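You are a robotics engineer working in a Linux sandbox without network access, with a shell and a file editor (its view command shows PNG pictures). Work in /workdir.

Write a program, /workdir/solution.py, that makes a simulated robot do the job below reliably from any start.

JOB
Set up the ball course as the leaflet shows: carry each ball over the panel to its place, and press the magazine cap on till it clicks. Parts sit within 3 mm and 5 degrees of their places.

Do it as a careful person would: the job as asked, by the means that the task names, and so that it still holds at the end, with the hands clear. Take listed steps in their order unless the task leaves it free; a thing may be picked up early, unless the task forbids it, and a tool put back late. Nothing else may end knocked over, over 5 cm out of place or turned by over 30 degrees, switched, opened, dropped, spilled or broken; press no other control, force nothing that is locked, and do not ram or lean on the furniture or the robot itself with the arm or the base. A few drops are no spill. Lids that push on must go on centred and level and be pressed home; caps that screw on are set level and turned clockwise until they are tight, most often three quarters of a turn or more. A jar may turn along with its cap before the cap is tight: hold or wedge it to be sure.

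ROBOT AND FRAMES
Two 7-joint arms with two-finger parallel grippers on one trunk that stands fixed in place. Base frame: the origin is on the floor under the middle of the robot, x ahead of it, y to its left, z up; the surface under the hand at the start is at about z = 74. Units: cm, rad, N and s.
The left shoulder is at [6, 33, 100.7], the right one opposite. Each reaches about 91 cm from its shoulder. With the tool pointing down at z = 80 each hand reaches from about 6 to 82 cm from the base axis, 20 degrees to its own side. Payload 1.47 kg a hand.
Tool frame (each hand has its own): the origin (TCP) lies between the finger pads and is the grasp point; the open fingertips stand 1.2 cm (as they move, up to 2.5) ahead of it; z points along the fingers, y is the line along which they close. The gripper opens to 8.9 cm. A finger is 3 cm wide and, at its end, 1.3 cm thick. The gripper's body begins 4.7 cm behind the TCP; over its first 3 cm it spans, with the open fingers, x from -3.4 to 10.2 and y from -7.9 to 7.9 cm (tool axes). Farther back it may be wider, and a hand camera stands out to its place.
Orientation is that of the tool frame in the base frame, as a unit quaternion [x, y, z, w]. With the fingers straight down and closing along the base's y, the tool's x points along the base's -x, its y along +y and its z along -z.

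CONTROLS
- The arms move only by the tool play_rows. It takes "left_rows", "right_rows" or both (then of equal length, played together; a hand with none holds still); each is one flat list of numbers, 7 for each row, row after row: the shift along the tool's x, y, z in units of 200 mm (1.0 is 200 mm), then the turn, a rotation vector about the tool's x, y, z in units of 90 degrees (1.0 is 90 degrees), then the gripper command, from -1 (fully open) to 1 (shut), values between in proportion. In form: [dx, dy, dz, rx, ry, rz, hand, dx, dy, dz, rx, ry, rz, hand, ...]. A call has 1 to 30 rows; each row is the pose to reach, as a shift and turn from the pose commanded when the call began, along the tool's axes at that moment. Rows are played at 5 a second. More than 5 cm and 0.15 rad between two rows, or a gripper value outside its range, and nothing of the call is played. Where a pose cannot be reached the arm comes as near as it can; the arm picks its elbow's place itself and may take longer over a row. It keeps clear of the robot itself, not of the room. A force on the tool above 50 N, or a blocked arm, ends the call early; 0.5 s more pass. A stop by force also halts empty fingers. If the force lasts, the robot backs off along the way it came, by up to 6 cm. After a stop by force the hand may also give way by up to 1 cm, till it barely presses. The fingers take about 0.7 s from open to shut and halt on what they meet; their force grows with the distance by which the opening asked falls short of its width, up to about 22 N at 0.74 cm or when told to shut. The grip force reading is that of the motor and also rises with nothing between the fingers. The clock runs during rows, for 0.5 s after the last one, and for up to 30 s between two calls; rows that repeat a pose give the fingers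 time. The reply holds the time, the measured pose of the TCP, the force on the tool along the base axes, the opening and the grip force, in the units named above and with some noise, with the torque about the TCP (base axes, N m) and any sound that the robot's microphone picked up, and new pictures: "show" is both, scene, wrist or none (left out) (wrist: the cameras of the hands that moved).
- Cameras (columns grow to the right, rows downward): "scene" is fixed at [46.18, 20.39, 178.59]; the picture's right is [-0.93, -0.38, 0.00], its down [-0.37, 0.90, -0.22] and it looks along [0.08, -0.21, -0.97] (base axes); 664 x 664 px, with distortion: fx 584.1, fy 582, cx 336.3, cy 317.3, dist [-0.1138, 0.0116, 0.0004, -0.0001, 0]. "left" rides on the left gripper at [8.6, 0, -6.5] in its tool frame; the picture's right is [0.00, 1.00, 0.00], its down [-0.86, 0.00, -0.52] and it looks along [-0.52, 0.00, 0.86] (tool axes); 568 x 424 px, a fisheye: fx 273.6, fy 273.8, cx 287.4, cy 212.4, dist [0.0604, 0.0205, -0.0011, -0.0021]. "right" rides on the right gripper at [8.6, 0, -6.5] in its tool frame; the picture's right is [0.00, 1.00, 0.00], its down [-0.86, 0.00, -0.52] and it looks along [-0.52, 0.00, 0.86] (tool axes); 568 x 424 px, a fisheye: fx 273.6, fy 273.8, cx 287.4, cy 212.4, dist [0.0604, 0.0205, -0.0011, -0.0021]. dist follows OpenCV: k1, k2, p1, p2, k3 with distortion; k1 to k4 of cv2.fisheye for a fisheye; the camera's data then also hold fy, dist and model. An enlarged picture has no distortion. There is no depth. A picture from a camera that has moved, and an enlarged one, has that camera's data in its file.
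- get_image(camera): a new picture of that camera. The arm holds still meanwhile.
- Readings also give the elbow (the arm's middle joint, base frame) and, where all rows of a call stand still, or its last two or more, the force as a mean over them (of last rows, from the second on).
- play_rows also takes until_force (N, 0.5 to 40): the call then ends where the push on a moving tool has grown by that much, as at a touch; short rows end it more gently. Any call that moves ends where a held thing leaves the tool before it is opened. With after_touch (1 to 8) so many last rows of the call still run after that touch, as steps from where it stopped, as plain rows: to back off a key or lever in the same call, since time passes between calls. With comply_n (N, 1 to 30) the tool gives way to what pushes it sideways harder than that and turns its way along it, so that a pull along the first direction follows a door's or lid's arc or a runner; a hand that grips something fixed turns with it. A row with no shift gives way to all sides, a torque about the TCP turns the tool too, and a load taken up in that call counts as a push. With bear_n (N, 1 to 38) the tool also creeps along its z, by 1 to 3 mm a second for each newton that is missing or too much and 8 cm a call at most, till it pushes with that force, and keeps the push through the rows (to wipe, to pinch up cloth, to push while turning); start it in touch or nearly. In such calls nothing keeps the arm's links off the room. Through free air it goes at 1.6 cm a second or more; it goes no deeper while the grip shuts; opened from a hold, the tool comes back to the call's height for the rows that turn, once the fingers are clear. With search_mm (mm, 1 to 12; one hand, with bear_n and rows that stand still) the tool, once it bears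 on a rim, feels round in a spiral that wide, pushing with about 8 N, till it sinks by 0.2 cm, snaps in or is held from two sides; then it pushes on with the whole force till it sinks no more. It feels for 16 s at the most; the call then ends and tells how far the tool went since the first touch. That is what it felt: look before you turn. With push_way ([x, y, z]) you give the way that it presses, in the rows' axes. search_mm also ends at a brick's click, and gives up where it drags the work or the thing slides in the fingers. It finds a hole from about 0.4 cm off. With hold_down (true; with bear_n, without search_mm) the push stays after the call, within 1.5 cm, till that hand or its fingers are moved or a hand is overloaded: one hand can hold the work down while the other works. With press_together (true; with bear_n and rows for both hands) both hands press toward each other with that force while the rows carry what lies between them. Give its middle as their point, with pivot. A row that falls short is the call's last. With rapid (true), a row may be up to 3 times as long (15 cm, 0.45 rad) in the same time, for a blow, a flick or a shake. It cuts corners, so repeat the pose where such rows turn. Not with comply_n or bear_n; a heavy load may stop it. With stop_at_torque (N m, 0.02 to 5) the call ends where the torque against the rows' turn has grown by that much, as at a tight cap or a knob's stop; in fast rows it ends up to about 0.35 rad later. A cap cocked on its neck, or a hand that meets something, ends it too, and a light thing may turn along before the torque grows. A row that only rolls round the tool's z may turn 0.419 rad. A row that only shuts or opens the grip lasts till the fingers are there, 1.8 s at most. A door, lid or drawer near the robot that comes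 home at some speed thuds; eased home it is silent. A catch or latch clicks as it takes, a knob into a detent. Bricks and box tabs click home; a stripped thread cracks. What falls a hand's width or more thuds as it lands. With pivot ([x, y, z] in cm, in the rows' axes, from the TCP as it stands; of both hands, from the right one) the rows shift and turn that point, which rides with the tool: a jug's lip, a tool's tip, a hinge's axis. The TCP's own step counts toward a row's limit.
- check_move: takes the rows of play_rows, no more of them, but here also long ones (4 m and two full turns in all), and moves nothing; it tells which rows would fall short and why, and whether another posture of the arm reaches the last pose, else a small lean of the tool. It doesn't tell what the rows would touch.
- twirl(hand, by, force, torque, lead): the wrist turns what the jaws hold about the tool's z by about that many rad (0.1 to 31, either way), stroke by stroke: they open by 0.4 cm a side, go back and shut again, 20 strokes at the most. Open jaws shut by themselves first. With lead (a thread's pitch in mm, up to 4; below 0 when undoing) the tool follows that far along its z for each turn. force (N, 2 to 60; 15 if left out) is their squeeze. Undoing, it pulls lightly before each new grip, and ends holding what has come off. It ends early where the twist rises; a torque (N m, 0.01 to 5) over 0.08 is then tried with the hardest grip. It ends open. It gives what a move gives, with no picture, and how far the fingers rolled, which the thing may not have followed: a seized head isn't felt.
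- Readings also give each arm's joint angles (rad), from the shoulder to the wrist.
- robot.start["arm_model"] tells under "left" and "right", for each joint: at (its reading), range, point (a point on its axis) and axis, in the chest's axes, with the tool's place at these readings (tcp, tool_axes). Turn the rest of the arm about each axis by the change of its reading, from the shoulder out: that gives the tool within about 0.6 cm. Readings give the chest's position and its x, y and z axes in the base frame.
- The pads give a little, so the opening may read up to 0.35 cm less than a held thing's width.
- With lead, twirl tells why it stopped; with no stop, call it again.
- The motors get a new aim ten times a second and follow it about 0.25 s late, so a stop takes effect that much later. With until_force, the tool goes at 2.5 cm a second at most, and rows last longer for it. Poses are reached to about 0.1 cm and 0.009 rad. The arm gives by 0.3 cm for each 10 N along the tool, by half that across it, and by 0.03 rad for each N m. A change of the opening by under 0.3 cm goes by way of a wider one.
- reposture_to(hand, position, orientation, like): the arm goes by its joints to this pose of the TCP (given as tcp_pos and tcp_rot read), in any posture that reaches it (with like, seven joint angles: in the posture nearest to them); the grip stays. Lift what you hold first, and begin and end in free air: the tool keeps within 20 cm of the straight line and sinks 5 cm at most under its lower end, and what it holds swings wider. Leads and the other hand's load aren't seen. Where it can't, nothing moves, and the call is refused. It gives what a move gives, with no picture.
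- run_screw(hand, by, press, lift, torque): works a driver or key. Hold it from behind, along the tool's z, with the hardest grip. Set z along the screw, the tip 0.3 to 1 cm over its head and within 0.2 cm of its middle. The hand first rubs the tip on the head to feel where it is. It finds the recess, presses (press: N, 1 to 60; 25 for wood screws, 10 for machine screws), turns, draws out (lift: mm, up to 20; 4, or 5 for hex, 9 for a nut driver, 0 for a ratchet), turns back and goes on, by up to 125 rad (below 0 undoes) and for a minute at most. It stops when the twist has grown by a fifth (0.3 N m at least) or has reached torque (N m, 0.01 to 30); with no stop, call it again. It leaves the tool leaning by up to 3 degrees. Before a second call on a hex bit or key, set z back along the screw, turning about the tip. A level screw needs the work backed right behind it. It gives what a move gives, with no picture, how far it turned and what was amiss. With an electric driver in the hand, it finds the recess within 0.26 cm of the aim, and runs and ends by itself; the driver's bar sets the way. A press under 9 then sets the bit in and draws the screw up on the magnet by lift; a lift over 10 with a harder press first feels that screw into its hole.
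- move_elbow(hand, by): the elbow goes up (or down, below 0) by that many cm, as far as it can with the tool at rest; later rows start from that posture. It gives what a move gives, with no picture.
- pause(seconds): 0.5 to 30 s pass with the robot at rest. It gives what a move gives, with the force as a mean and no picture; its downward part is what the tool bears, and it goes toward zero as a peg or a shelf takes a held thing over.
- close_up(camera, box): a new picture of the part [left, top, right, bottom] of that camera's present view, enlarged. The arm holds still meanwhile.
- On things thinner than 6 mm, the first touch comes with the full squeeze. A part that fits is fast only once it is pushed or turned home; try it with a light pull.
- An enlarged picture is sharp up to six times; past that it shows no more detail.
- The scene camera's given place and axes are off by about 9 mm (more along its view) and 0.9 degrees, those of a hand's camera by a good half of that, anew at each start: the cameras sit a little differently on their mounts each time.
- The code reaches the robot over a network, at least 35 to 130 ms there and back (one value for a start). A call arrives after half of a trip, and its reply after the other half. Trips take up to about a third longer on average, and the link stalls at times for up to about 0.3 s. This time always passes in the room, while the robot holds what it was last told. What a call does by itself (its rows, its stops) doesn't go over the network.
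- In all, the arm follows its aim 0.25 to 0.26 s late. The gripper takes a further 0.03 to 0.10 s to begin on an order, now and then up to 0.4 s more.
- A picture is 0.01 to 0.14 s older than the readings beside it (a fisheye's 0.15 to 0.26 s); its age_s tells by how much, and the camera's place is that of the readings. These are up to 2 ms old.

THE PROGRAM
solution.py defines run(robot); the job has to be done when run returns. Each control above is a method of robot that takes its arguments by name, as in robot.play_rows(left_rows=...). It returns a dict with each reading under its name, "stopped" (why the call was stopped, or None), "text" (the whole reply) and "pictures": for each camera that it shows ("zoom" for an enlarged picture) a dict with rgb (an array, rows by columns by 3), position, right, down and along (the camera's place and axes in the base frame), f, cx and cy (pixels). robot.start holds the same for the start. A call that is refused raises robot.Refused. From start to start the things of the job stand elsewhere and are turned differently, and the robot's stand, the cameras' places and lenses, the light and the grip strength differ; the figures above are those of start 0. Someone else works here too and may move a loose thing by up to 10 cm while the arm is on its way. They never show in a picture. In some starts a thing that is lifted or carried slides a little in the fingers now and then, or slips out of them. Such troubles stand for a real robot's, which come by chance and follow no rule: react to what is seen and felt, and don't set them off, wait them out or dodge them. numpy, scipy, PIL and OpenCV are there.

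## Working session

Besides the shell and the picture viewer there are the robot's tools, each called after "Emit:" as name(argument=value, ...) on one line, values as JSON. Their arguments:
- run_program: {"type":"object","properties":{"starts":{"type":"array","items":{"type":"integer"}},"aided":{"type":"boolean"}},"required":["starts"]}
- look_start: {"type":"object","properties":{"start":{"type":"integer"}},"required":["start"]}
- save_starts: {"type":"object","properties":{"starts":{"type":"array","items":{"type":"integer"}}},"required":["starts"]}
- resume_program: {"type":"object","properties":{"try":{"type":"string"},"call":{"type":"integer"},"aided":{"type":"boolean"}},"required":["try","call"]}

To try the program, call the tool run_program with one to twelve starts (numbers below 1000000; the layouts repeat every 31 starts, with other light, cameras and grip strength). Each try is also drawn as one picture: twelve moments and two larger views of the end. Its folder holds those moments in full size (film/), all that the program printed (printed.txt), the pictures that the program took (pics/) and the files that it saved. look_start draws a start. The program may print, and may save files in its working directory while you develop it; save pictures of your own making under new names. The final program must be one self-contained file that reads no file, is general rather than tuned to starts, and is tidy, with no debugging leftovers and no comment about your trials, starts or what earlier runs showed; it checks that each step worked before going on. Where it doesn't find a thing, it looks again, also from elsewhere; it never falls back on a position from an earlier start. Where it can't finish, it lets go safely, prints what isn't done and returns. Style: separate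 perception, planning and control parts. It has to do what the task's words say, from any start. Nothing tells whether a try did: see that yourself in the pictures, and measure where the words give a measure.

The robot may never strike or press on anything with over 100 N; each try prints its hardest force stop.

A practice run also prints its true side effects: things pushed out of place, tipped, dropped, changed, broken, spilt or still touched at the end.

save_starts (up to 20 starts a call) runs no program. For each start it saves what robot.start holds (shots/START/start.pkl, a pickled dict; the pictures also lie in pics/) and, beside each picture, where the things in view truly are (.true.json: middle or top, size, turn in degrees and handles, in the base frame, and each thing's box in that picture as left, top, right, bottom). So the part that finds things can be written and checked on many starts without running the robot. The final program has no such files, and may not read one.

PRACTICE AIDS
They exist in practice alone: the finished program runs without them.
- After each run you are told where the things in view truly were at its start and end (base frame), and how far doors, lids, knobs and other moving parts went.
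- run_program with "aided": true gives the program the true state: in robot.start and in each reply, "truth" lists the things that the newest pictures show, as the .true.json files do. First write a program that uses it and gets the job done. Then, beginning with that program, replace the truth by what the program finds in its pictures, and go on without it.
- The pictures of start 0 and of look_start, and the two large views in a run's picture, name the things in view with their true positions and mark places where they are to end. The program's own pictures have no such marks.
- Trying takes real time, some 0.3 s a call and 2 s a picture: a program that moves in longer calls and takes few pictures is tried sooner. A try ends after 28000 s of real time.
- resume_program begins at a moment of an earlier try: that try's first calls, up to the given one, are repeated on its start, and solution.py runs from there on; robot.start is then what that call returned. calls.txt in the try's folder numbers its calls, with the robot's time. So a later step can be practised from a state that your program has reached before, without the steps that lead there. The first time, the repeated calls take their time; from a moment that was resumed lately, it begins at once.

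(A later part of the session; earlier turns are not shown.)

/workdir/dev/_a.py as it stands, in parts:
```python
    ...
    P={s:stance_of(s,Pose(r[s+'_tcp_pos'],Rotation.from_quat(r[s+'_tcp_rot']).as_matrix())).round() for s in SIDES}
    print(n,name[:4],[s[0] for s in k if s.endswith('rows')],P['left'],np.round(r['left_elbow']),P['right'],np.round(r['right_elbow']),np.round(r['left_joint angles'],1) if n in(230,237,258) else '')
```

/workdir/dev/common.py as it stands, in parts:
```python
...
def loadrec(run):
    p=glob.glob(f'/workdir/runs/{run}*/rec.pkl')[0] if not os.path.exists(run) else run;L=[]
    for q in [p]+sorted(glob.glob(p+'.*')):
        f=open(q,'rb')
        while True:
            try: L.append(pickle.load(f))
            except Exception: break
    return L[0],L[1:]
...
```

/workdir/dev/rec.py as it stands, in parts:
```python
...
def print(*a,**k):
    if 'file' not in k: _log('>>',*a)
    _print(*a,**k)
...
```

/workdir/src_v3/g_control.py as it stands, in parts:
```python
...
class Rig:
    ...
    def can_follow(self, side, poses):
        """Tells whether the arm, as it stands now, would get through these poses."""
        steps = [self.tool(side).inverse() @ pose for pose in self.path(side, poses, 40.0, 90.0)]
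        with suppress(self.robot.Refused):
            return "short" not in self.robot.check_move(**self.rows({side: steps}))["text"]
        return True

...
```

View /workdir/runs/032_start208/film.png

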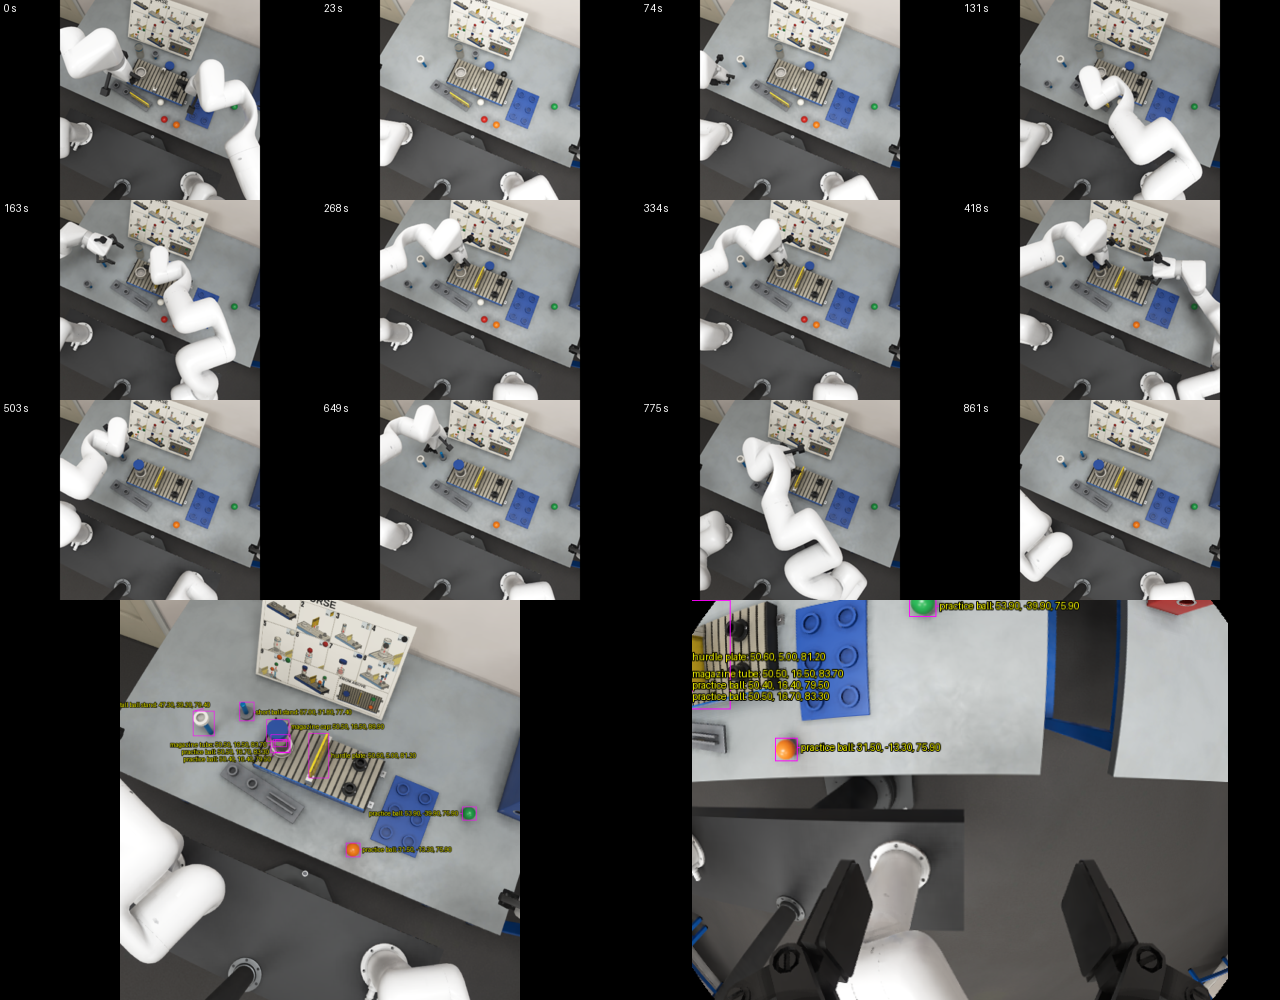

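```bash
cd /workdir; grep -n -B14 -A3 "Setback" runs/032_start203/dev.log | grep -vE "9v" | cut -c1-200 | head -90; echo; grep -B8 -A3 "Setback" runs/032_start210/dev.log | grep -vE "9v" | cut -c1-200 | head -60
```

```text
69- 78 127   grip [-0.25  0.   11.21] [-0.6  0.  -0.1] [ 0. -6. -0.] open 4.68
70- 82 133    ex tube 2vz 0.71 0.93 [ 0.2 -0.1 -0.1] [ 1. -2. -0.] at [45.48 26.5  77.62] TERR [-0.1  0.   0.2] t0
71- 82 133 PLAN black ball left 3.5 gap 0.52 [ 43.  -4.  77. -90.  -0.   0.] [ 46.  27.  93. -10.  -0.  -0.]
72- 89 145    ex black ball 1v 0.44 0.27 [ 0.  -0.9 -0. ] [-0.  0.  0.] at [42.58 -4.55 75.9 ] TERR [ 0.8  0.5 -0. ] t162
73- 89 145    ex black ball 1v 0.61 0.36 [14.6 -3.7  0. ] [0. 0. 0.] at [49.04  2.66 78.9 ] TERR [-69.6 -10.4  30. ] t0
74- 89 145    ex white ball 1v 1.00 0.79 [ 0.3 -0.1 -0. ] [-0.  0.  0.] at [32.62  1.45 75.9 ] TERR [ 0.2 -0.5  0. ] t0
75- 89 145    ex red ball 1v 0.71 0.99 [ 0.2 -0.2 -0. ] [-0.  0.  0.] at [55.98  3.68 75.9 ] TERR [-0.2 -0.2 -0. ] t0
76- 89 145 MOVED [black ball]
77- 89 145 PLAN black ball left 1.7 gap 0.90 [ 49.   3.  80. -90.  -0.   0.] [ 46.  27.  93. -10.  -0.  -0.]
78- 95 148    ex black ball 1v 0.46 0.78 [ 4.   3.6 -0. ] [-0. -0. -0.] at [49.44  3.02 78.9 ] TERR [-65.6  -6.8  30. ] t0
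79- 95 148    ex white ball 1v 0.73 0.38 [ 0.1 -0.4  0. ] [0. 0. 0.] at [32.6   1.42 75.9 ] TERR [ 0.  -0.8  0. ] t0
80- 95 148    ex red ball 1v 0.73 1.00 [ 0.9  0.3 -0. ] [-0. -0. -0.] at [56.04  3.73 75.9 ] TERR [ 0.4  0.3 -0. ] t0
81- 95 148    ex short stand 1v 0.76 1.10 [ 0.6 -1.2 -0. ] [ 0. -0.  0.] at [56.59 24.01 74.  ] TERR [ 0.9 -0.9  0. ] t0
82- 97 152    ex black ball 1vz 0.46 0.85 [ 1.  -2.  -0.2] [-0.  0.  0.] at [49.54  2.82 78.88] TERR [-64.6  -8.8  29.8] t0
83:101 159 >> Setback: the fingers did not close on the black ball.
84-106 166   peek white {'white': 1.0}
--
107-128 205    ex black ball 1v 0.55 0.60 [15.4 -3.9 -0. ] [-0.  0. -0.] at [49.1   2.67 78.9 ] TERR [-69.  -10.3  30. ] t0
108-128 205    ex black ball 1v 0.55 0.60 [15.4 -3.9 -0. ] [-0.  0. -0.] at [49.1   2.67 78.9 ] TERR [-69.  -10.3  30. ] t0
109-128 205    ex black ball 1v 0.44 0.32 [-11.   -6.4  -0. ] [-0.  0.  0.] at [42.45 -4.58 75.9 ] TERR [-0.5  0.2 -0. ] t162
110-128 205    ex black ball 1v 0.55 0.50 [ 9.6 16.9  0. ] [-0.  0.  0.] at [52.02 -1.25 75.9 ] TERR [-39.8 -49.5   0. ] t0
111-128 205    ex black ball 1v 0.58 0.07 [ 14.8 -19.5   0. ] [0. 0. 0.] at [28.04 12.11 76.7 ] TERR [-45.6 106.1   8. ] t0
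112-128 205    ex white ball 1v 0.77 0.74 [ 0.2  0.1 -0. ] [-0.  0.  0.] at [32.62  1.46 75.9 ] TERR [ 0.2 -0.4  0. ] t0
113-128 205    ex red ball 1v 0.76 1.00 [-0.7 -0.1 -0. ] [-0. -0. -0.] at [55.97  3.7  75.9 ] TERR [-0.3  0.  -0. ] t0
114-128 205 MOVED [black ball]
115-128 205 PLAN black ball left 1.6 gap 0.90 [ 49.   3.  80. -90.  -0.   0.] [ 46.  27.  93. -10.  -0.  -0.]
116-134 208    ex black ball 1v 0.48 0.79 [ 3.2  3.1 -0. ] [-0.  0.  0.] at [49.42  2.97 78.9 ] TERR [-65.8  -7.3  30. ] t0
117-134 208    ex white ball 1v 0.81 0.36 [-0.1 -0.4  0. ] [0. 0. 0.] at [32.58  1.41 75.9 ] TERR [-0.2 -0.9  0. ] t0
118-134 208    ex red ball 1v 0.67 1.00 [ 0.2 -0.1 -0. ] [-0.  0.  0.] at [56.06  3.7  75.9 ] TERR [ 0.6  0.  -0. ] t0
119-134 208    ex short stand 1v 0.78 1.10 [ 0.7 -1.5 -0. ] [ 0. -0.  0.] at [56.59 24.   74.  ] TERR [ 0.9 -1.   0. ] t0
120-136 212    ex black ball 1vz 0.46 0.86 [ 1.2 -1.3 -0.2] [-0.  0.  0.] at [49.54  2.84 78.88] TERR [-64.6  -8.6  29.8] t0
121:139 218 >> Setback: the fingers did not close on the black ball.
122-144 225   peek white {'white': 1.0}
--
232-317 469   watch right [28.  3. 92.  0. 61. -0.]
233-319 469    ex tall stand 2vz 0.84 1.22 [0.8 0.6 0.5] [ 7. -8.  0.] at [49.57  4.02 82.96] TERR [-0.9 -0.3 -0.4] t1
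234-319 469    ex tall stand 2vz 0.84 1.22 [0.8 0.6 0.5] [ 7. -8.  0.] at [49.57  4.02 82.96] TERR [-0.9 -0.3 -0.4] t1
235-319 469   grip [-0.08  0.   11.25] [ 0.2  0.  -0.5] [-0.  2.  0.] open 4.18
236-323 476   over [-0.  -0.8  1.6] F [-0.9 -2.7 -0.2]
237-324 478    call play_rows None stopped in row 6 (left hand): the force on the tool changed by as much as was asked; the c
238-326 478    ex tall stand 2vz 0.84 1.00 [-0.3  1.5  0. ] [18. 10.  0.] at [49.51  4.05 77.36] TERR [ 0.4 -0.4 -0.4] t1
239-326 478    ex tall stand 2vz 0.85 1.00 [-0.5  1.6 -0. ] [19. 11. -0.] at [49.49  4.06 77.36] TERR [ 0.3 -0.3 -0.4] t1
240-326 478   grip [-0.2   0.   11.25] [-1.2  0.  -0. ] [  0. -19.  -0.] open 4.18
241-330 483    ex tall stand 2vz 0.91 1.00 [ 0.1  0.3 -0. ] [-11.  -9.   0.] at [49.46  4.01 77.36] TERR [-0.3  0.2 -0.4] t0
242-330 483 PLAN orange ball right 1.3 gap 2.00 [ 29. -28.  77.  10.  -0.   0.] [41.  4. 87. 30.  1. -0.]
243-337 489    ex orange ball 1v 1.00 1.00 [ 0.4  1.2 -0. ] [ 0.  0. -0.] at [ 29.48 -27.59  75.9 ] TERR [ 0.8  0.1 -0. ] t0
244-337 489    ex green ball 1v 0.65 0.92 [-0.1  1.9 -0. ] [ 0. -0.  0.] at [ 38.93 -24.44  75.9 ] TERR [ 0.3  1.6 -0. ] t0
245-339 494    ex orange ball 1vz 1.00 0.98 [-0.4 -0.2 -0.1] [ 0.  0. -0.] at [ 29.45 -27.61  75.89] TERR [ 0.5 -0.1 -0.1] t0
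246:341 498 >> Setback: the arm fell short of a pose.

 28  57    ex hurdle plate 1v 0.87 0.90 [-0.3  0.2 -0. ] [ 0.  0. -1.] at [35.91  4.69 74.8 ] TERR [-0.8  0.9  0.5] t0
 28  57    ex red ball 1v 0.82 0.74 [ 0.6  1.2 -0. ] [-0.  0. -0.] at [35.42 -9.85 75.9 ] TERR [-0.8  1.5  0. ] t0
 28  57    ex tall stand 1v 0.76 1.22 [-0.7  0.7 -0. ] [-0. -0. -0.] at [46.05  6.22 74.  ] TERR [-0.5  1.2  0. ] t0
 30  60    ex hurdle plate 1vz 1.00 0.90 [ 0.7 -0.4 -0.4] [11. -2.  4.] at [35.98  4.65 74.76] TERR [-0.3 -0.   0.1] t0
 34  68    TRUE slide hurdle plate [-1.3 -0.  26.3] tilt 1 at [35.9, 4.6, 79.3] open 0.58
 35  68    ex hurdle plate 1vz 0.96 0.79 [  0.6  -1.6 -26.7] [ -5. -10.  -0.] at [35.98  4.59 75.01] TERR [-0.1 -0.4 -0.5] t1
 35  68    ex hurdle plate 1vz 0.95 0.80 [  0.8  -1.8 -29.1] [ -8. -10.   1.] at [36.    4.56 74.77] TERR [ 0.  -0.5 -2.8] t1
 35  68   grip [-0.1   0.   10.61] [-1.9  0.  26.7] [-0. -5. -0.] open 0.58
 35  68 >> Setback: the hurdle plate slid in the fingers.
 35  68   over [-0.3 -0.6  2.5] F [ 0.4  1.3 -0.4]
 36  69    call play_rows None stopped in row 3 (right hand): the force on the tool changed by as much as was asked; the 
--
181 320   over [-1.4 -0.   0.9] F [0.1 0.6 0. ]
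185 325   peek red {'red': 1.0}
185 325 PLAN cap left 1.6 gap 0.70 [ 44.  17.  77. -10.  18.  -0.] [ 56.  12.  92. -20.  18.   0.]
191 333    ex cap 1v 0.78 1.00 [-0.2  0.5 -0. ] [ 0.  0. -0.] at [44.25 17.33 74.  ] TERR [0.5 0.3 0. ] t0
191 333    ex tall stand 1v 0.77 1.02 [0.5 0.  0. ] [-0.  0. -0.] at [46.15  6.12 74.  ] TERR [0.5 0.2 0. ] t0
193 339    ex cap 1vz 0.69 1.00 [-0.2  0.   0.4] [-1.  1. -0.] at [44.24 17.33 74.04] TERR [0.4 0.3 0.4] t0
196 346    call play_rows None stopped in row 4 (left hand): the held thing left the tool; the commanded pose is now the 
196 346    TRUE slide cap [-21.3   4.5  26.1] tilt 0 at [43.1, 17.2, 74.9] open 0.0
196 346 >> Setback: the cap slipped out of the fingers.
--
269 461    ex short stand 2vz 0.90 0.43 [-0.7  1.1 -0.4] [ 8. 13. -0.] at [ 51.49 -10.88  77.33] TERR [ 0.3  0.  -0.7] t0
269 461    ex short stand 2vz 0.90 0.43 [-0.7  1.1 -0.4] [ 8. 13. -0.] at [ 51.49 -10.88  77.33] TERR [ 0.3  0.  -0.7] t0
269 461   grip [-0.28  0.    7.42] [-1.3  0.   0.3] [ -0. -15.   0.] open 4.19
273 466    ex short stand 2vz 0.96 0.55 [ 0.5 -0.5  0. ] [-10.  -9.  -0.] at [ 51.52 -10.94  77.33] TERR [ 0.1 -0.3 -0.7] t0
273 466 PLAN tall stand right 0.0 gap 0.83 [46.  6. 85. 70.  0. -0.] [ 60. -11.  89.  20.  -0.  -0.]
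280 472    ex tall stand 1v 0.92 0.90 [ 0.1  0.7 -0. ] [-0.  0.  0.] at [46.08  6.2  74.  ] TERR [-0.2  0.9  0. ] t0
282 475    ex tall stand 1vz 0.84 0.69 [ 0.1 -1.2 -0.3] [-7.  1. -0.] at [46.1   6.08 73.97] TERR [ 0.   0.2 -0.3] t0
285 481    TRUE slide tall stand [-0.5  0.3 28.4] tilt 6 at [46.1, 6.1, 79.7] open 3.52
285 481 >> Setback: the tall stand slipped out of the fingers.
```

```bash
cd /workdir; grep -E "black ball" runs/032_start203/dev.log | cut -c1-160 | sed -n 1,60p; sed -n 243,256p runs/032_start203/dev.log | cut -c1-160; cat dev/common.py
```

```text
 22  22    ex black ball 9v 0.80 0.78 [ 0.7  0.3 -0. ] [-0.  0. -0.] at [42.58 -4.47 75.9 ] TERR [ 0.8  1.3 -0. ] t162
 22  22    ex black ball 9v 0.83 0.78 [ 0.1 -1.1 -2.2] [0. 0. 0.] at [42.59 -4.57 75.68] TERR [ 0.9  0.3 -2.2] t162
 82 133 PLAN black ball left 3.5 gap 0.52 [ 43.  -4.  77. -90.  -0.   0.] [ 46.  27.  93. -10.  -0.  -0.]
 89 145    ex black ball 1v 0.44 0.27 [ 0.  -0.9 -0. ] [-0.  0.  0.] at [42.58 -4.55 75.9 ] TERR [ 0.8  0.5 -0. ] t162
 89 145    ex black ball 1v 0.61 0.36 [14.6 -3.7  0. ] [0. 0. 0.] at [49.04  2.66 78.9 ] TERR [-69.6 -10.4  30. ] t0
 89 145 MOVED [black ball]
 89 145 PLAN black ball left 1.7 gap 0.90 [ 49.   3.  80. -90.  -0.   0.] [ 46.  27.  93. -10.  -0.  -0.]
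 95 148    ex black ball 1v 0.46 0.78 [ 4.   3.6 -0. ] [-0. -0. -0.] at [49.44  3.02 78.9 ] TERR [-65.6  -6.8  30. ] t0
 97 152    ex black ball 1vz 0.46 0.85 [ 1.  -2.  -0.2] [-0.  0.  0.] at [49.54  2.82 78.88] TERR [-64.6  -8.8  29.8] t0
101 159 >> Setback: the fingers did not close on the black ball.
122 183    ex black ball 9v 0.79 0.80 [ 0.5  0.6 -0. ] [-0.  0. -0.] at [42.56 -4.44 75.9 ] TERR [ 0.6  1.6 -0. ] t162
122 183    ex black ball 9v 0.83 0.76 [ 0.3 -1.2 -2.5] [0. 0. 0.] at [42.59 -4.56 75.65] TERR [ 0.9  0.4 -2.5] t162
122 183 PLAN black ball left 3.5 gap 0.49 [ 43.  -4.  77. -90.  -0.   0.] [ 46.  27.  93. -10.  -0.  -0.]
128 205    ex black ball 1v 0.42 0.33 [-0.9 -1.3 -0. ] [-0. -0. -0.] at [42.47 -4.57 75.9 ] TERR [-0.3  0.3 -0. ] t162
128 205    ex black ball 1v 0.55 0.60 [15.4 -3.9 -0. ] [-0.  0. -0.] at [49.1   2.67 78.9 ] TERR [-69.  -10.3  30. ] t0
128 205    ex black ball 1v 0.55 0.60 [15.4 -3.9 -0. ] [-0.  0. -0.] at [49.1   2.67 78.9 ] TERR [-69.  -10.3  30. ] t0
128 205    ex black ball 1v 0.44 0.32 [-11.   -6.4  -0. ] [-0.  0.  0.] at [42.45 -4.58 75.9 ] TERR [-0.5  0.2 -0. ] t162
128 205    ex black ball 1v 0.55 0.50 [ 9.6 16.9  0. ] [-0.  0.  0.] at [52.02 -1.25 75.9 ] TERR [-39.8 -49.5   0. ] t0
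128 205    ex black ball 1v 0.58 0.07 [ 14.8 -19.5   0. ] [0. 0. 0.] at [28.04 12.11 76.7 ] TERR [-45.6 106.1   8. ] t0
128 205 MOVED [black ball]
128 205 PLAN black ball left 1.6 gap 0.90 [ 49.   3.  80. -90.  -0.   0.] [ 46.  27.  93. -10.  -0.  -0.]
134 208    ex black ball 1v 0.48 0.79 [ 3.2  3.1 -0. ] [-0.  0.  0.] at [49.42  2.97 78.9 ] TERR [-65.8  -7.3  30. ] t0
136 212    ex black ball 1vz 0.46 0.86 [ 1.2 -1.3 -0.2] [-0.  0.  0.] at [49.54  2.84 78.88] TERR [-64.6  -8.6  29.8] t0
139 218 >> Setback: the fingers did not close on the black ball.
160 243    ex black ball 9v 0.77 0.78 [-4.2  0.2 -0. ] [-0.  0. -0.] at [42.59 -4.47 75.9 ] TERR [ 0.9  1.3 -0. ] t162
160 243    ex black ball 9v 0.81 0.77 [-0.2 -0.7 -1.8] [ 0. -0.  0.] at [42.57 -4.55 75.72] TERR [ 0.7  0.5 -1.8] t162
160 243 PLAN black ball left 3.5 gap 0.52 [ 43.  -4.  77. -90.  -0.   0.] [ 46.  27.  93. -10.  -0.  -0.]
166 262    ex black ball 1v 0.46 0.28 [-0.7 -1.  -0. ] [-0. -0. -0.] at [42.52 -4.57 75.9 ] TERR [ 0.2  0.3 -0. ] t162
168 267    ex black ball 1vz 0.73 0.36 [-0.1  0.4 -0.1] [-0.  0.  0.] at [42.51 -4.54 75.89] TERR [ 0.1  0.6 -0.1] t162
173 274    ex black ball 1vz 1.00 0.80 [-0.3  0.4 -0.6] [-0.  0.  0.] at [42.48 -4.5  78.87] TERR [-0.2  1.  -0.3] t162
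173 274    ex black ball 1vz 1.00 0.80 [-0.3  0.4 -0.6] [0. 0. 0.] at [42.48 -4.5  78.87] TERR [-0.2  1.  -0.3] t162
175 281    ex black ball 1vz 0.95 0.85 [ 0.7 -0.4  0.4] [-0.  0. -0.] at [45.33 26.48 94.8 ] TERR [-0.7 -0.2  0. ] t162
175 281    ex black ball 1vz 0.92 0.85 [ 0.7 -0.4  0.4] [-0.  0.  0.] at [45.33 26.48 94.8 ] TERR [-0.7 -0.2 -0. ] t162
337 489    ex orange ball 1v 1.00 1.00 [ 0.4  1.2 -0. ] [ 0.  0. -0.] at [ 29.48 -27.59  75.9 ] TERR [ 0.8  0.1 -0. ] t0
337 489    ex green ball 1v 0.65 0.92 [-0.1  1.9 -0. ] [ 0. -0.  0.] at [ 38.93 -24.44  75.9 ] TERR [ 0.3  1.6 -0. ] t0
339 494    ex orange ball 1vz 1.00 0.98 [-0.4 -0.2 -0.1] [ 0.  0. -0.] at [ 29.45 -27.61  75.89] TERR [ 0.5 -0.1 -0.1] t0
341 498 >> Setback: the arm fell short of a pose.
360 520    ex tall stand 9v 0.79 0.93 [ 0.2 -0.   0. ] [ 0. -0. -0.] at [49.48  4.01 77.36] TERR [-0.1  0.2 -0.4] t0
360 520    ex short stand 9v 0.72 0.24 [0.2 0.  0. ] [0. 0. 0.] at [41.61  4.03 77.36] TERR [ 0.6  0.2 -0.4] t0
360 520    ex cap 9v 0.76 1.00 [-0.1  0.3  0. ] [-0. -0.  0.] at [45.45 26.51 89.  ] TERR [-0.4  0.2 -0. ] t0
360 520    ex hurdle plate 9v 0.76 0.98 [-0.1  0.4  0. ] [-0.  0.  3.] at [45.54 15.13 76.97] TERR [0.3 0.6 0.2] t0
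360 520    ex ball rack 9v 0.73 0.98 [-0.3 -0.  -0. ] [ 0.  0. -1.] at [ 41.5  -13.49  74.  ]
360 520    ex parts rack 9v 0.63 0.69 [ 0. -0. -0.] [-0. -0.  0.] at [27.53 25.42 74.  ]
360 520    ex orange ball 9v 0.88 0.98 [-0.7 -1.3 -0. ] [-0. -0. -0.] at [ 29.38 -27.74  75.89] TERR [-0.2 -1.4 -0.1] t0
360 520    ex orange ball 9v 0.88 0.98 [ 0.  -0.2 -0.6] [-0.  0.  0.] at [ 29.38 -27.77  75.82] TERR [-0.2 -1.7 -0.8] t0
360 520    ex green ball 9v 0.83 0.98 [-0.1  0.1 -0. ] [-0. -0.  0.] at [ 38.93 -24.63  75.9 ] TERR [ 0.3 -0.3 -0. ] t0
360 520    ex green ball 9v 0.77 0.99 [ 0.4 -0.6 -1.8] [-0.  0. -0.] at [ 38.96 -24.68  75.72] TERR [ 0.6 -0.8 -1.8] t0
import pickle,time,json,sys,glob,os
for f in sorted(glob.glob('/workdir/src/[a-f]_*.py')): exec(compile(open(f).read(),f,'exec'))
sys.path.insert(0,'/workdir/dev');from mont import mont
np.set_printoptions(suppress=True,precision=2,linewidth=200)
def loadlog(run):
    cams={n:Camera(n) for n in('scene','left','right')};V=[]
    for e in pickle.load(open(f'/workdir/runs/{run}/log.pkl','rb')):
        if 'pic' not in e: continue
        v=View(e['pic'],cams[e['cam']],None if e['tool'] is None else Pose(*e['tool']),e['opening']);v.tag=e['tag'];v.entry=e;V.append(v)
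    return cams,V
def truth(start):
    T={}
    for c in ('scene','left','right'):
        for t in json.load(open(f'/workdir/shots/{start%31}/pics/000_{c}.true.json'))['things']: T[(t['name'],tuple(t['centre']))]=t
    return list(T.values())
def overlay(v,items,scale=1):
    im=cv2.resize(v.rgb,None,fx=scale,fy=scale,interpolation=cv2.INTER_CUBIC)
    for thing,pose in items:
        eye=pose.inverse()(v.pose.p);e=thing.outline(eye);vis=v.sees(pose(e.point))
        if thing.cover is not None: vis&=~thing.cover.hides(e.point,eye)
        for u in (v.project(pose(e.point[vis]))+.5)*scale-.5: cv2.circle(im,(int(u[0]*16),int(u[1]*16)),11,(255,0,255),-1,cv2.LINE_AA,4)
    return im

import re
BALLS=('black','white','red','green','orange')
def run_truth(run):
    """True poses at the start, by short names (from the saved shots of the same layout)."""
    n=int(run.split('start')[1])%31
    T={}
    for c in ('scene','left','right'):
        for t in json.load(open(f'/workdir/shots/{n}/pics/000_{c}.true.json'))['things']: T.setdefault(t['name'],{})[tuple(t['centre'])]=t
    return {k:list(v.values()) for k,v in T.items()}
def calibrated(run,cache=True):
    cams,V=loadlog(run)
    f=f'/workdir/runs/{run}/cal.pkl'
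    if cache and os.path.exists(f):
        p,R,F=pickle.load(open(f,'rb'))
        for n,c in cams.items(): c.fault=Pose(*F[n])
        return Pose(p,R),V
    g=rough_panel(V[:3])[0]
    pose,ok=calibrate([v for v in V[3:] if v.tag[:4] in('wide','clos','zoom','scen')][:13],g)
    pickle.dump((pose.p,pose.R,{n:(c.fault.p,c.fault.R) for n,c in cams.items()}),open(f,'wb'))
    print(run,'calibrated',pose.p,round(azimuth(pose.R[:,0]),2),len(ok))
    return pose,V
SURVEYS=[os.path.basename(r) for r in sorted(glob.glob('/workdir/runs/00[89]_*'))]
def loadrec(run):
    p=glob.glob(f'/workdir/runs/{run}*/rec.pkl')[0] if not os.path.exists(run) else run;L=[]
    for q in [p]+sorted(glob.glob(p+'.*')):
        f=open(q,'rb')
        while True:
            try: L.append(pickle.load(f))
            except Exception: break
    return L[0],L[1:]
def recpics(L):
    return [(i,k,p) for i,(n,a,r) in enumerate(L) for k,p in (r.get('pictures') or {}).items()]

THINGS={t.name:t for t in (PANEL,PARTS_RACK,BALL_RACK,LEAFLET,BINDER,*PARTS)}
TNAMES={PLATE:'hurdle plate',TUBE:'magazine tube',CAP:'magazine cap',SHORT_STAND:'short ball stand',TALL_STAND:'tall ball stand'}
def mid(th): lo,hi=th.solids.bounds();return (lo+hi)/2
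class Case:
    def __init__(s,run,d,reply):
        s.run,s.d,s.n,s.callers,s.truth,s.reply=run,d,d['n'],d['callers'],reply.get('truth',[]),reply
        s.table=Table(Pose(*d['poses']['panel']),{THINGS[k]:Pose(*v) for k,v in d['poses'].items()})
        s.side,s.thing,s.grip=(d['held'][0],THINGS[d['held'][1]],Pose(*d['held'][2])) if d['held'] else (None,)*3
    @cached_property
    def view(s):
        d=s.d;cam=Camera(d['camera']);fault,off,col=d['cams'][d['camera']];cam.fault=Pose(*fault);cam.table_colour=col
        v=View(list(s.reply['pictures'].values())[0],cam,d['tool'] and Pose(*d['tool']),d['opening'],join([p.placed(Pose(*t)) for k,(t,o) in d['tools'].items() if k!=d['camera'] for p in (HAND_BODY,fingers(o))]))
        if off is not None: cam.offsets=[off]
        return v
    def true(s,th,near):
        L=[t for t in s.truth if t['name']==TNAMES.get(th,'practice ball')]
        return min(L,key=lambda t:np.linalg.norm(t['centre']-near)) if L else None
    def terr(s,th,pose,near=None):
        t=s.true(th,pose(mid(th)) if near is None else near);return (pose(mid(th))-t['centre'])*10 if t else np.full(3,np.nan)
def cases(run,caller=None):
    run=os.path.basename(glob.glob(f'/workdir/runs/{run}*')[0]) if not os.path.exists(f'/workdir/runs/{run}') else run
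    start,L=loadrec(f'/workdir/runs/{run}/rec.pkl');L=[l for l in L if 'refused' not in l[2]];f=open(f'/workdir/runs/{run}/state.pkl','rb');out=[]
    while True:
        try: d=pickle.load(f)
        except Exception: return out
        if caller is None or caller in d['callers']: out.append(Case(run,d,L[d['n']-1][2]))
def runs(pat): return [os.path.basename(r) for r in sorted(glob.glob('/workdir/runs/'+pat))]

for f in sorted(glob.glob('/workdir/src/[gh]_*.py')): exec(compile(open(f).read(),f,'exec'))
def survey_of(run):
    """A lookout with the calibrated views of a dev run's first survey, and the true things."""
    f=open(f'/workdir/runs/{run}/rec.pkl','rb');start=pickle.load(f);d=pickle.load(open(f'/workdir/runs/{run}/state.pkl','rb'))
    class R: pass
    R.start=start;rig=Rig(R);views=[];T={}
    for t in start['truth']: T.setdefault(t['name'],{})[tuple(t['centre'])]=t
    while True:
        name,k,r=pickle.load(f)
        for t in r.get('truth',[]): T.setdefault(t['name'],{})[tuple(t['centre'])]=t
        if name=='get_image':
            views.append(rig.view(k['camera'],r['pictures'][k['camera']]))
            if k['camera']=='scene': break
        elif name=='play_rows': rig.readings.update(r)
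    for n,(fault,off,col) in d['cams'].items():
        rig.cameras[n].fault=Pose(*fault)
        if off is not None: rig.cameras[n].offsets=[off]
    L=Lookout(rig);L.table=Table(Pose(*d['poses']['panel']))
    return L,views,{k:list(v.values()) for k,v in T.items()}
```

```bash
cd /workdir/dev; python3 - <<'E'
from common import *
s,L=loadrec('/workdir/runs/032_start203/rec.pkl');L=[l for l in L if 'refused' not in l[2]]
for i in range(329,343):
    n,k,r=L[i]
    print(i+1,n,{a:(len(b)//7 if a.endswith('rows') else b) for a,b in k.items()},r.get('right_tcp_pos'),r.get('right_joint angles'),r.get('right_elbow'))
    if n in('check_move',) or i in (339,340): print('    ',r['text'][:330].replace('\n',' | '))
E
sed -n '/^360/,$p' ../runs/032_start203/dev.log | grep -v 9v | head -12 | cut -c1-160
```

```text
330 close_up {'camera': 'right', 'box': [218, 48, 347, 177]} None None None
331 play_rows {'left_rows': 9, 'rapid': True} [27.61, 3.41, 91.92] [-1.44, 0.059, 2.927, 2.513, -1.297, 1.143, 2.367] [6.92, -29.65, 130.27]
332 play_rows {'right_rows': 7, 'rapid': True} [29.76, -27.55, 90.14] [-1.796, 1.34, 2.204, 2.784, -0.906, 1.562, 0.887] [3.89, -60.82, 110.42]
333 check_move {'right_rows': 1} None None None
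     every row is in reach
334 check_move {'right_rows': 7} None None None
     every row is in reach
335 check_move {'right_rows': 1} None None None
     every row is in reach
336 check_move {'right_rows': 7} None None None
     every row is in reach
337 get_image {'camera': 'right'} None None None
338 play_rows {'right_rows': 8, 'until_force': 6} [29.23, -27.7, 81.56] [-1.763, 1.574, 1.838, 2.902, -1.306, 1.634, 0.976] [5.3, -62.69, 102.14]
339 close_up {'camera': 'right', 'box': [233, 175, 340, 282]} None None None
340 play_rows {'right_rows': 13, 'until_force': 5} [29.38, -27.67, 79.19] [-1.707, 1.977, 1.691, 2.909, -1.555, 1.993, 1.004] [7.44, -60.77, 89.74]
     clock: 497.4 | left_tcp_pos: [29.72, 46.42, 110.06] | left_tcp_rot: [0.996, 0.003, 0.088, 0.0] | left_ft_force: [1.2, -0.1, 0.4] | left_torque: [0.0, 0.0, 0.0] | left_opening: 5.72 | left_gripper_force: 0.1 | left_joint angles: [-0.691, -0.824, 0.052, 2.361, 0.145, 1.464, -0.653] | left_elbow: [-7.86, 21.05, 124.61] | right_tcp_pos: [29.38, -27.6
341 play_rows {'right_rows': 6, 'until_force': 5} [29.47, -27.64, 79.09] [-1.705, 1.976, 1.686, 2.908, -1.56, 1.991, 1.002] [7.49, -60.89, 89.65]
     clock: 498.3 | left_tcp_pos: [29.72, 46.41, 110.06] | left_tcp_rot: [0.996, 0.003, 0.088, 0.0] | left_ft_force: [0.6, -0.5, 0.7] | left_torque: [-0.01, 0.01, -0.02] | left_opening: 5.72 | left_gripper_force: 0.0 | left_joint angles: [-0.691, -0.824, 0.052, 2.361, 0.145, 1.464, -0.653] | left_elbow: [-7.86, 21.05, 124.61] | right_tcp_pos: [29.47, 
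342 play_rows {'right_rows': 2} [29.47, -27.64, 79.09] [-1.705, 1.976, 1.686, 2.908, -1.56, 1.991, 1.002] [7.6, -60.67, 89.67]
343 play_rows {'right_rows': 2} [29.41, -27.58, 81.95] [-1.662, 1.847, 1.836, 2.883, -1.389, 1.906, 1.035] [8.25, -61.74, 93.9]
360 520 PLAN orange ball right 1.3 gap 2.00 [ 29. -28.  77.  30.  -0.   0.] [41.  4. 87. 30.  1. -0.]
366 527    ex orange ball 1v 0.98 1.00 [ 0.6  1.3 -0. ] [ 0.  0. -0.] at [ 29.44 -27.61  75.89] TERR [ 0.4 -0.1 -0.1] t0
366 527    ex green ball 1v 0.71 0.92 [-0.2  1.8 -0. ] [ 0. -0. -0.] at [ 38.9  -24.45  75.9 ] TERR [ 0.   1.5 -0. ] t0
368 533    ex orange ball 1vz 1.00 0.99 [-0.1 -0.2 -0.2] [ 0. -0. -0.] at [ 29.43 -27.63  75.87] TERR [ 0.3 -0.3 -0.3] t0
372 539    ex orange ball 1vz 0.94 0.91 [ 0.6 -0.1  0.3] [ 0.  0. -0.] at [ 29.33 -27.54  78.89] TERR [ 0.3 -0.4 -0.1] t1
372 539    ex orange ball 1vz 0.94 0.91 [ 0.6 -0.1  0.3] [ 0.  0. -0.] at [ 29.34 -27.54  78.89] TERR [ 0.4 -0.4 -0.1] t1
372 539   grip [0.01 0.   1.35] [ 0.5  0.  -0.3] [0. 0. 0.] open 3.75
375 548    ex orange ball 1vz 0.97 0.94 [-0.2  0.3 -0. ] [-0.  0.  0.] at [41.3   3.96 89.25] TERR [-0.   0.6 -0.5] t1
375 548    ex orange ball 1vz 0.97 0.94 [-0.2  0.3 -0. ] [-0.  0.  0.] at [41.3   3.96 89.25] TERR [-0.   0.6 -0.5] t1
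375 548   grip [0.01 0.   1.36] [0. 0. 0.] [-0. -0. -0.] open 3.75
378 551   over [ 0.4 -0.3 10.5] F [-0.2 -0.4 -0.7]
379 554    call play_rows None stopped in row 10 (right hand): the force on the tool changed by as much as was asked; the
```

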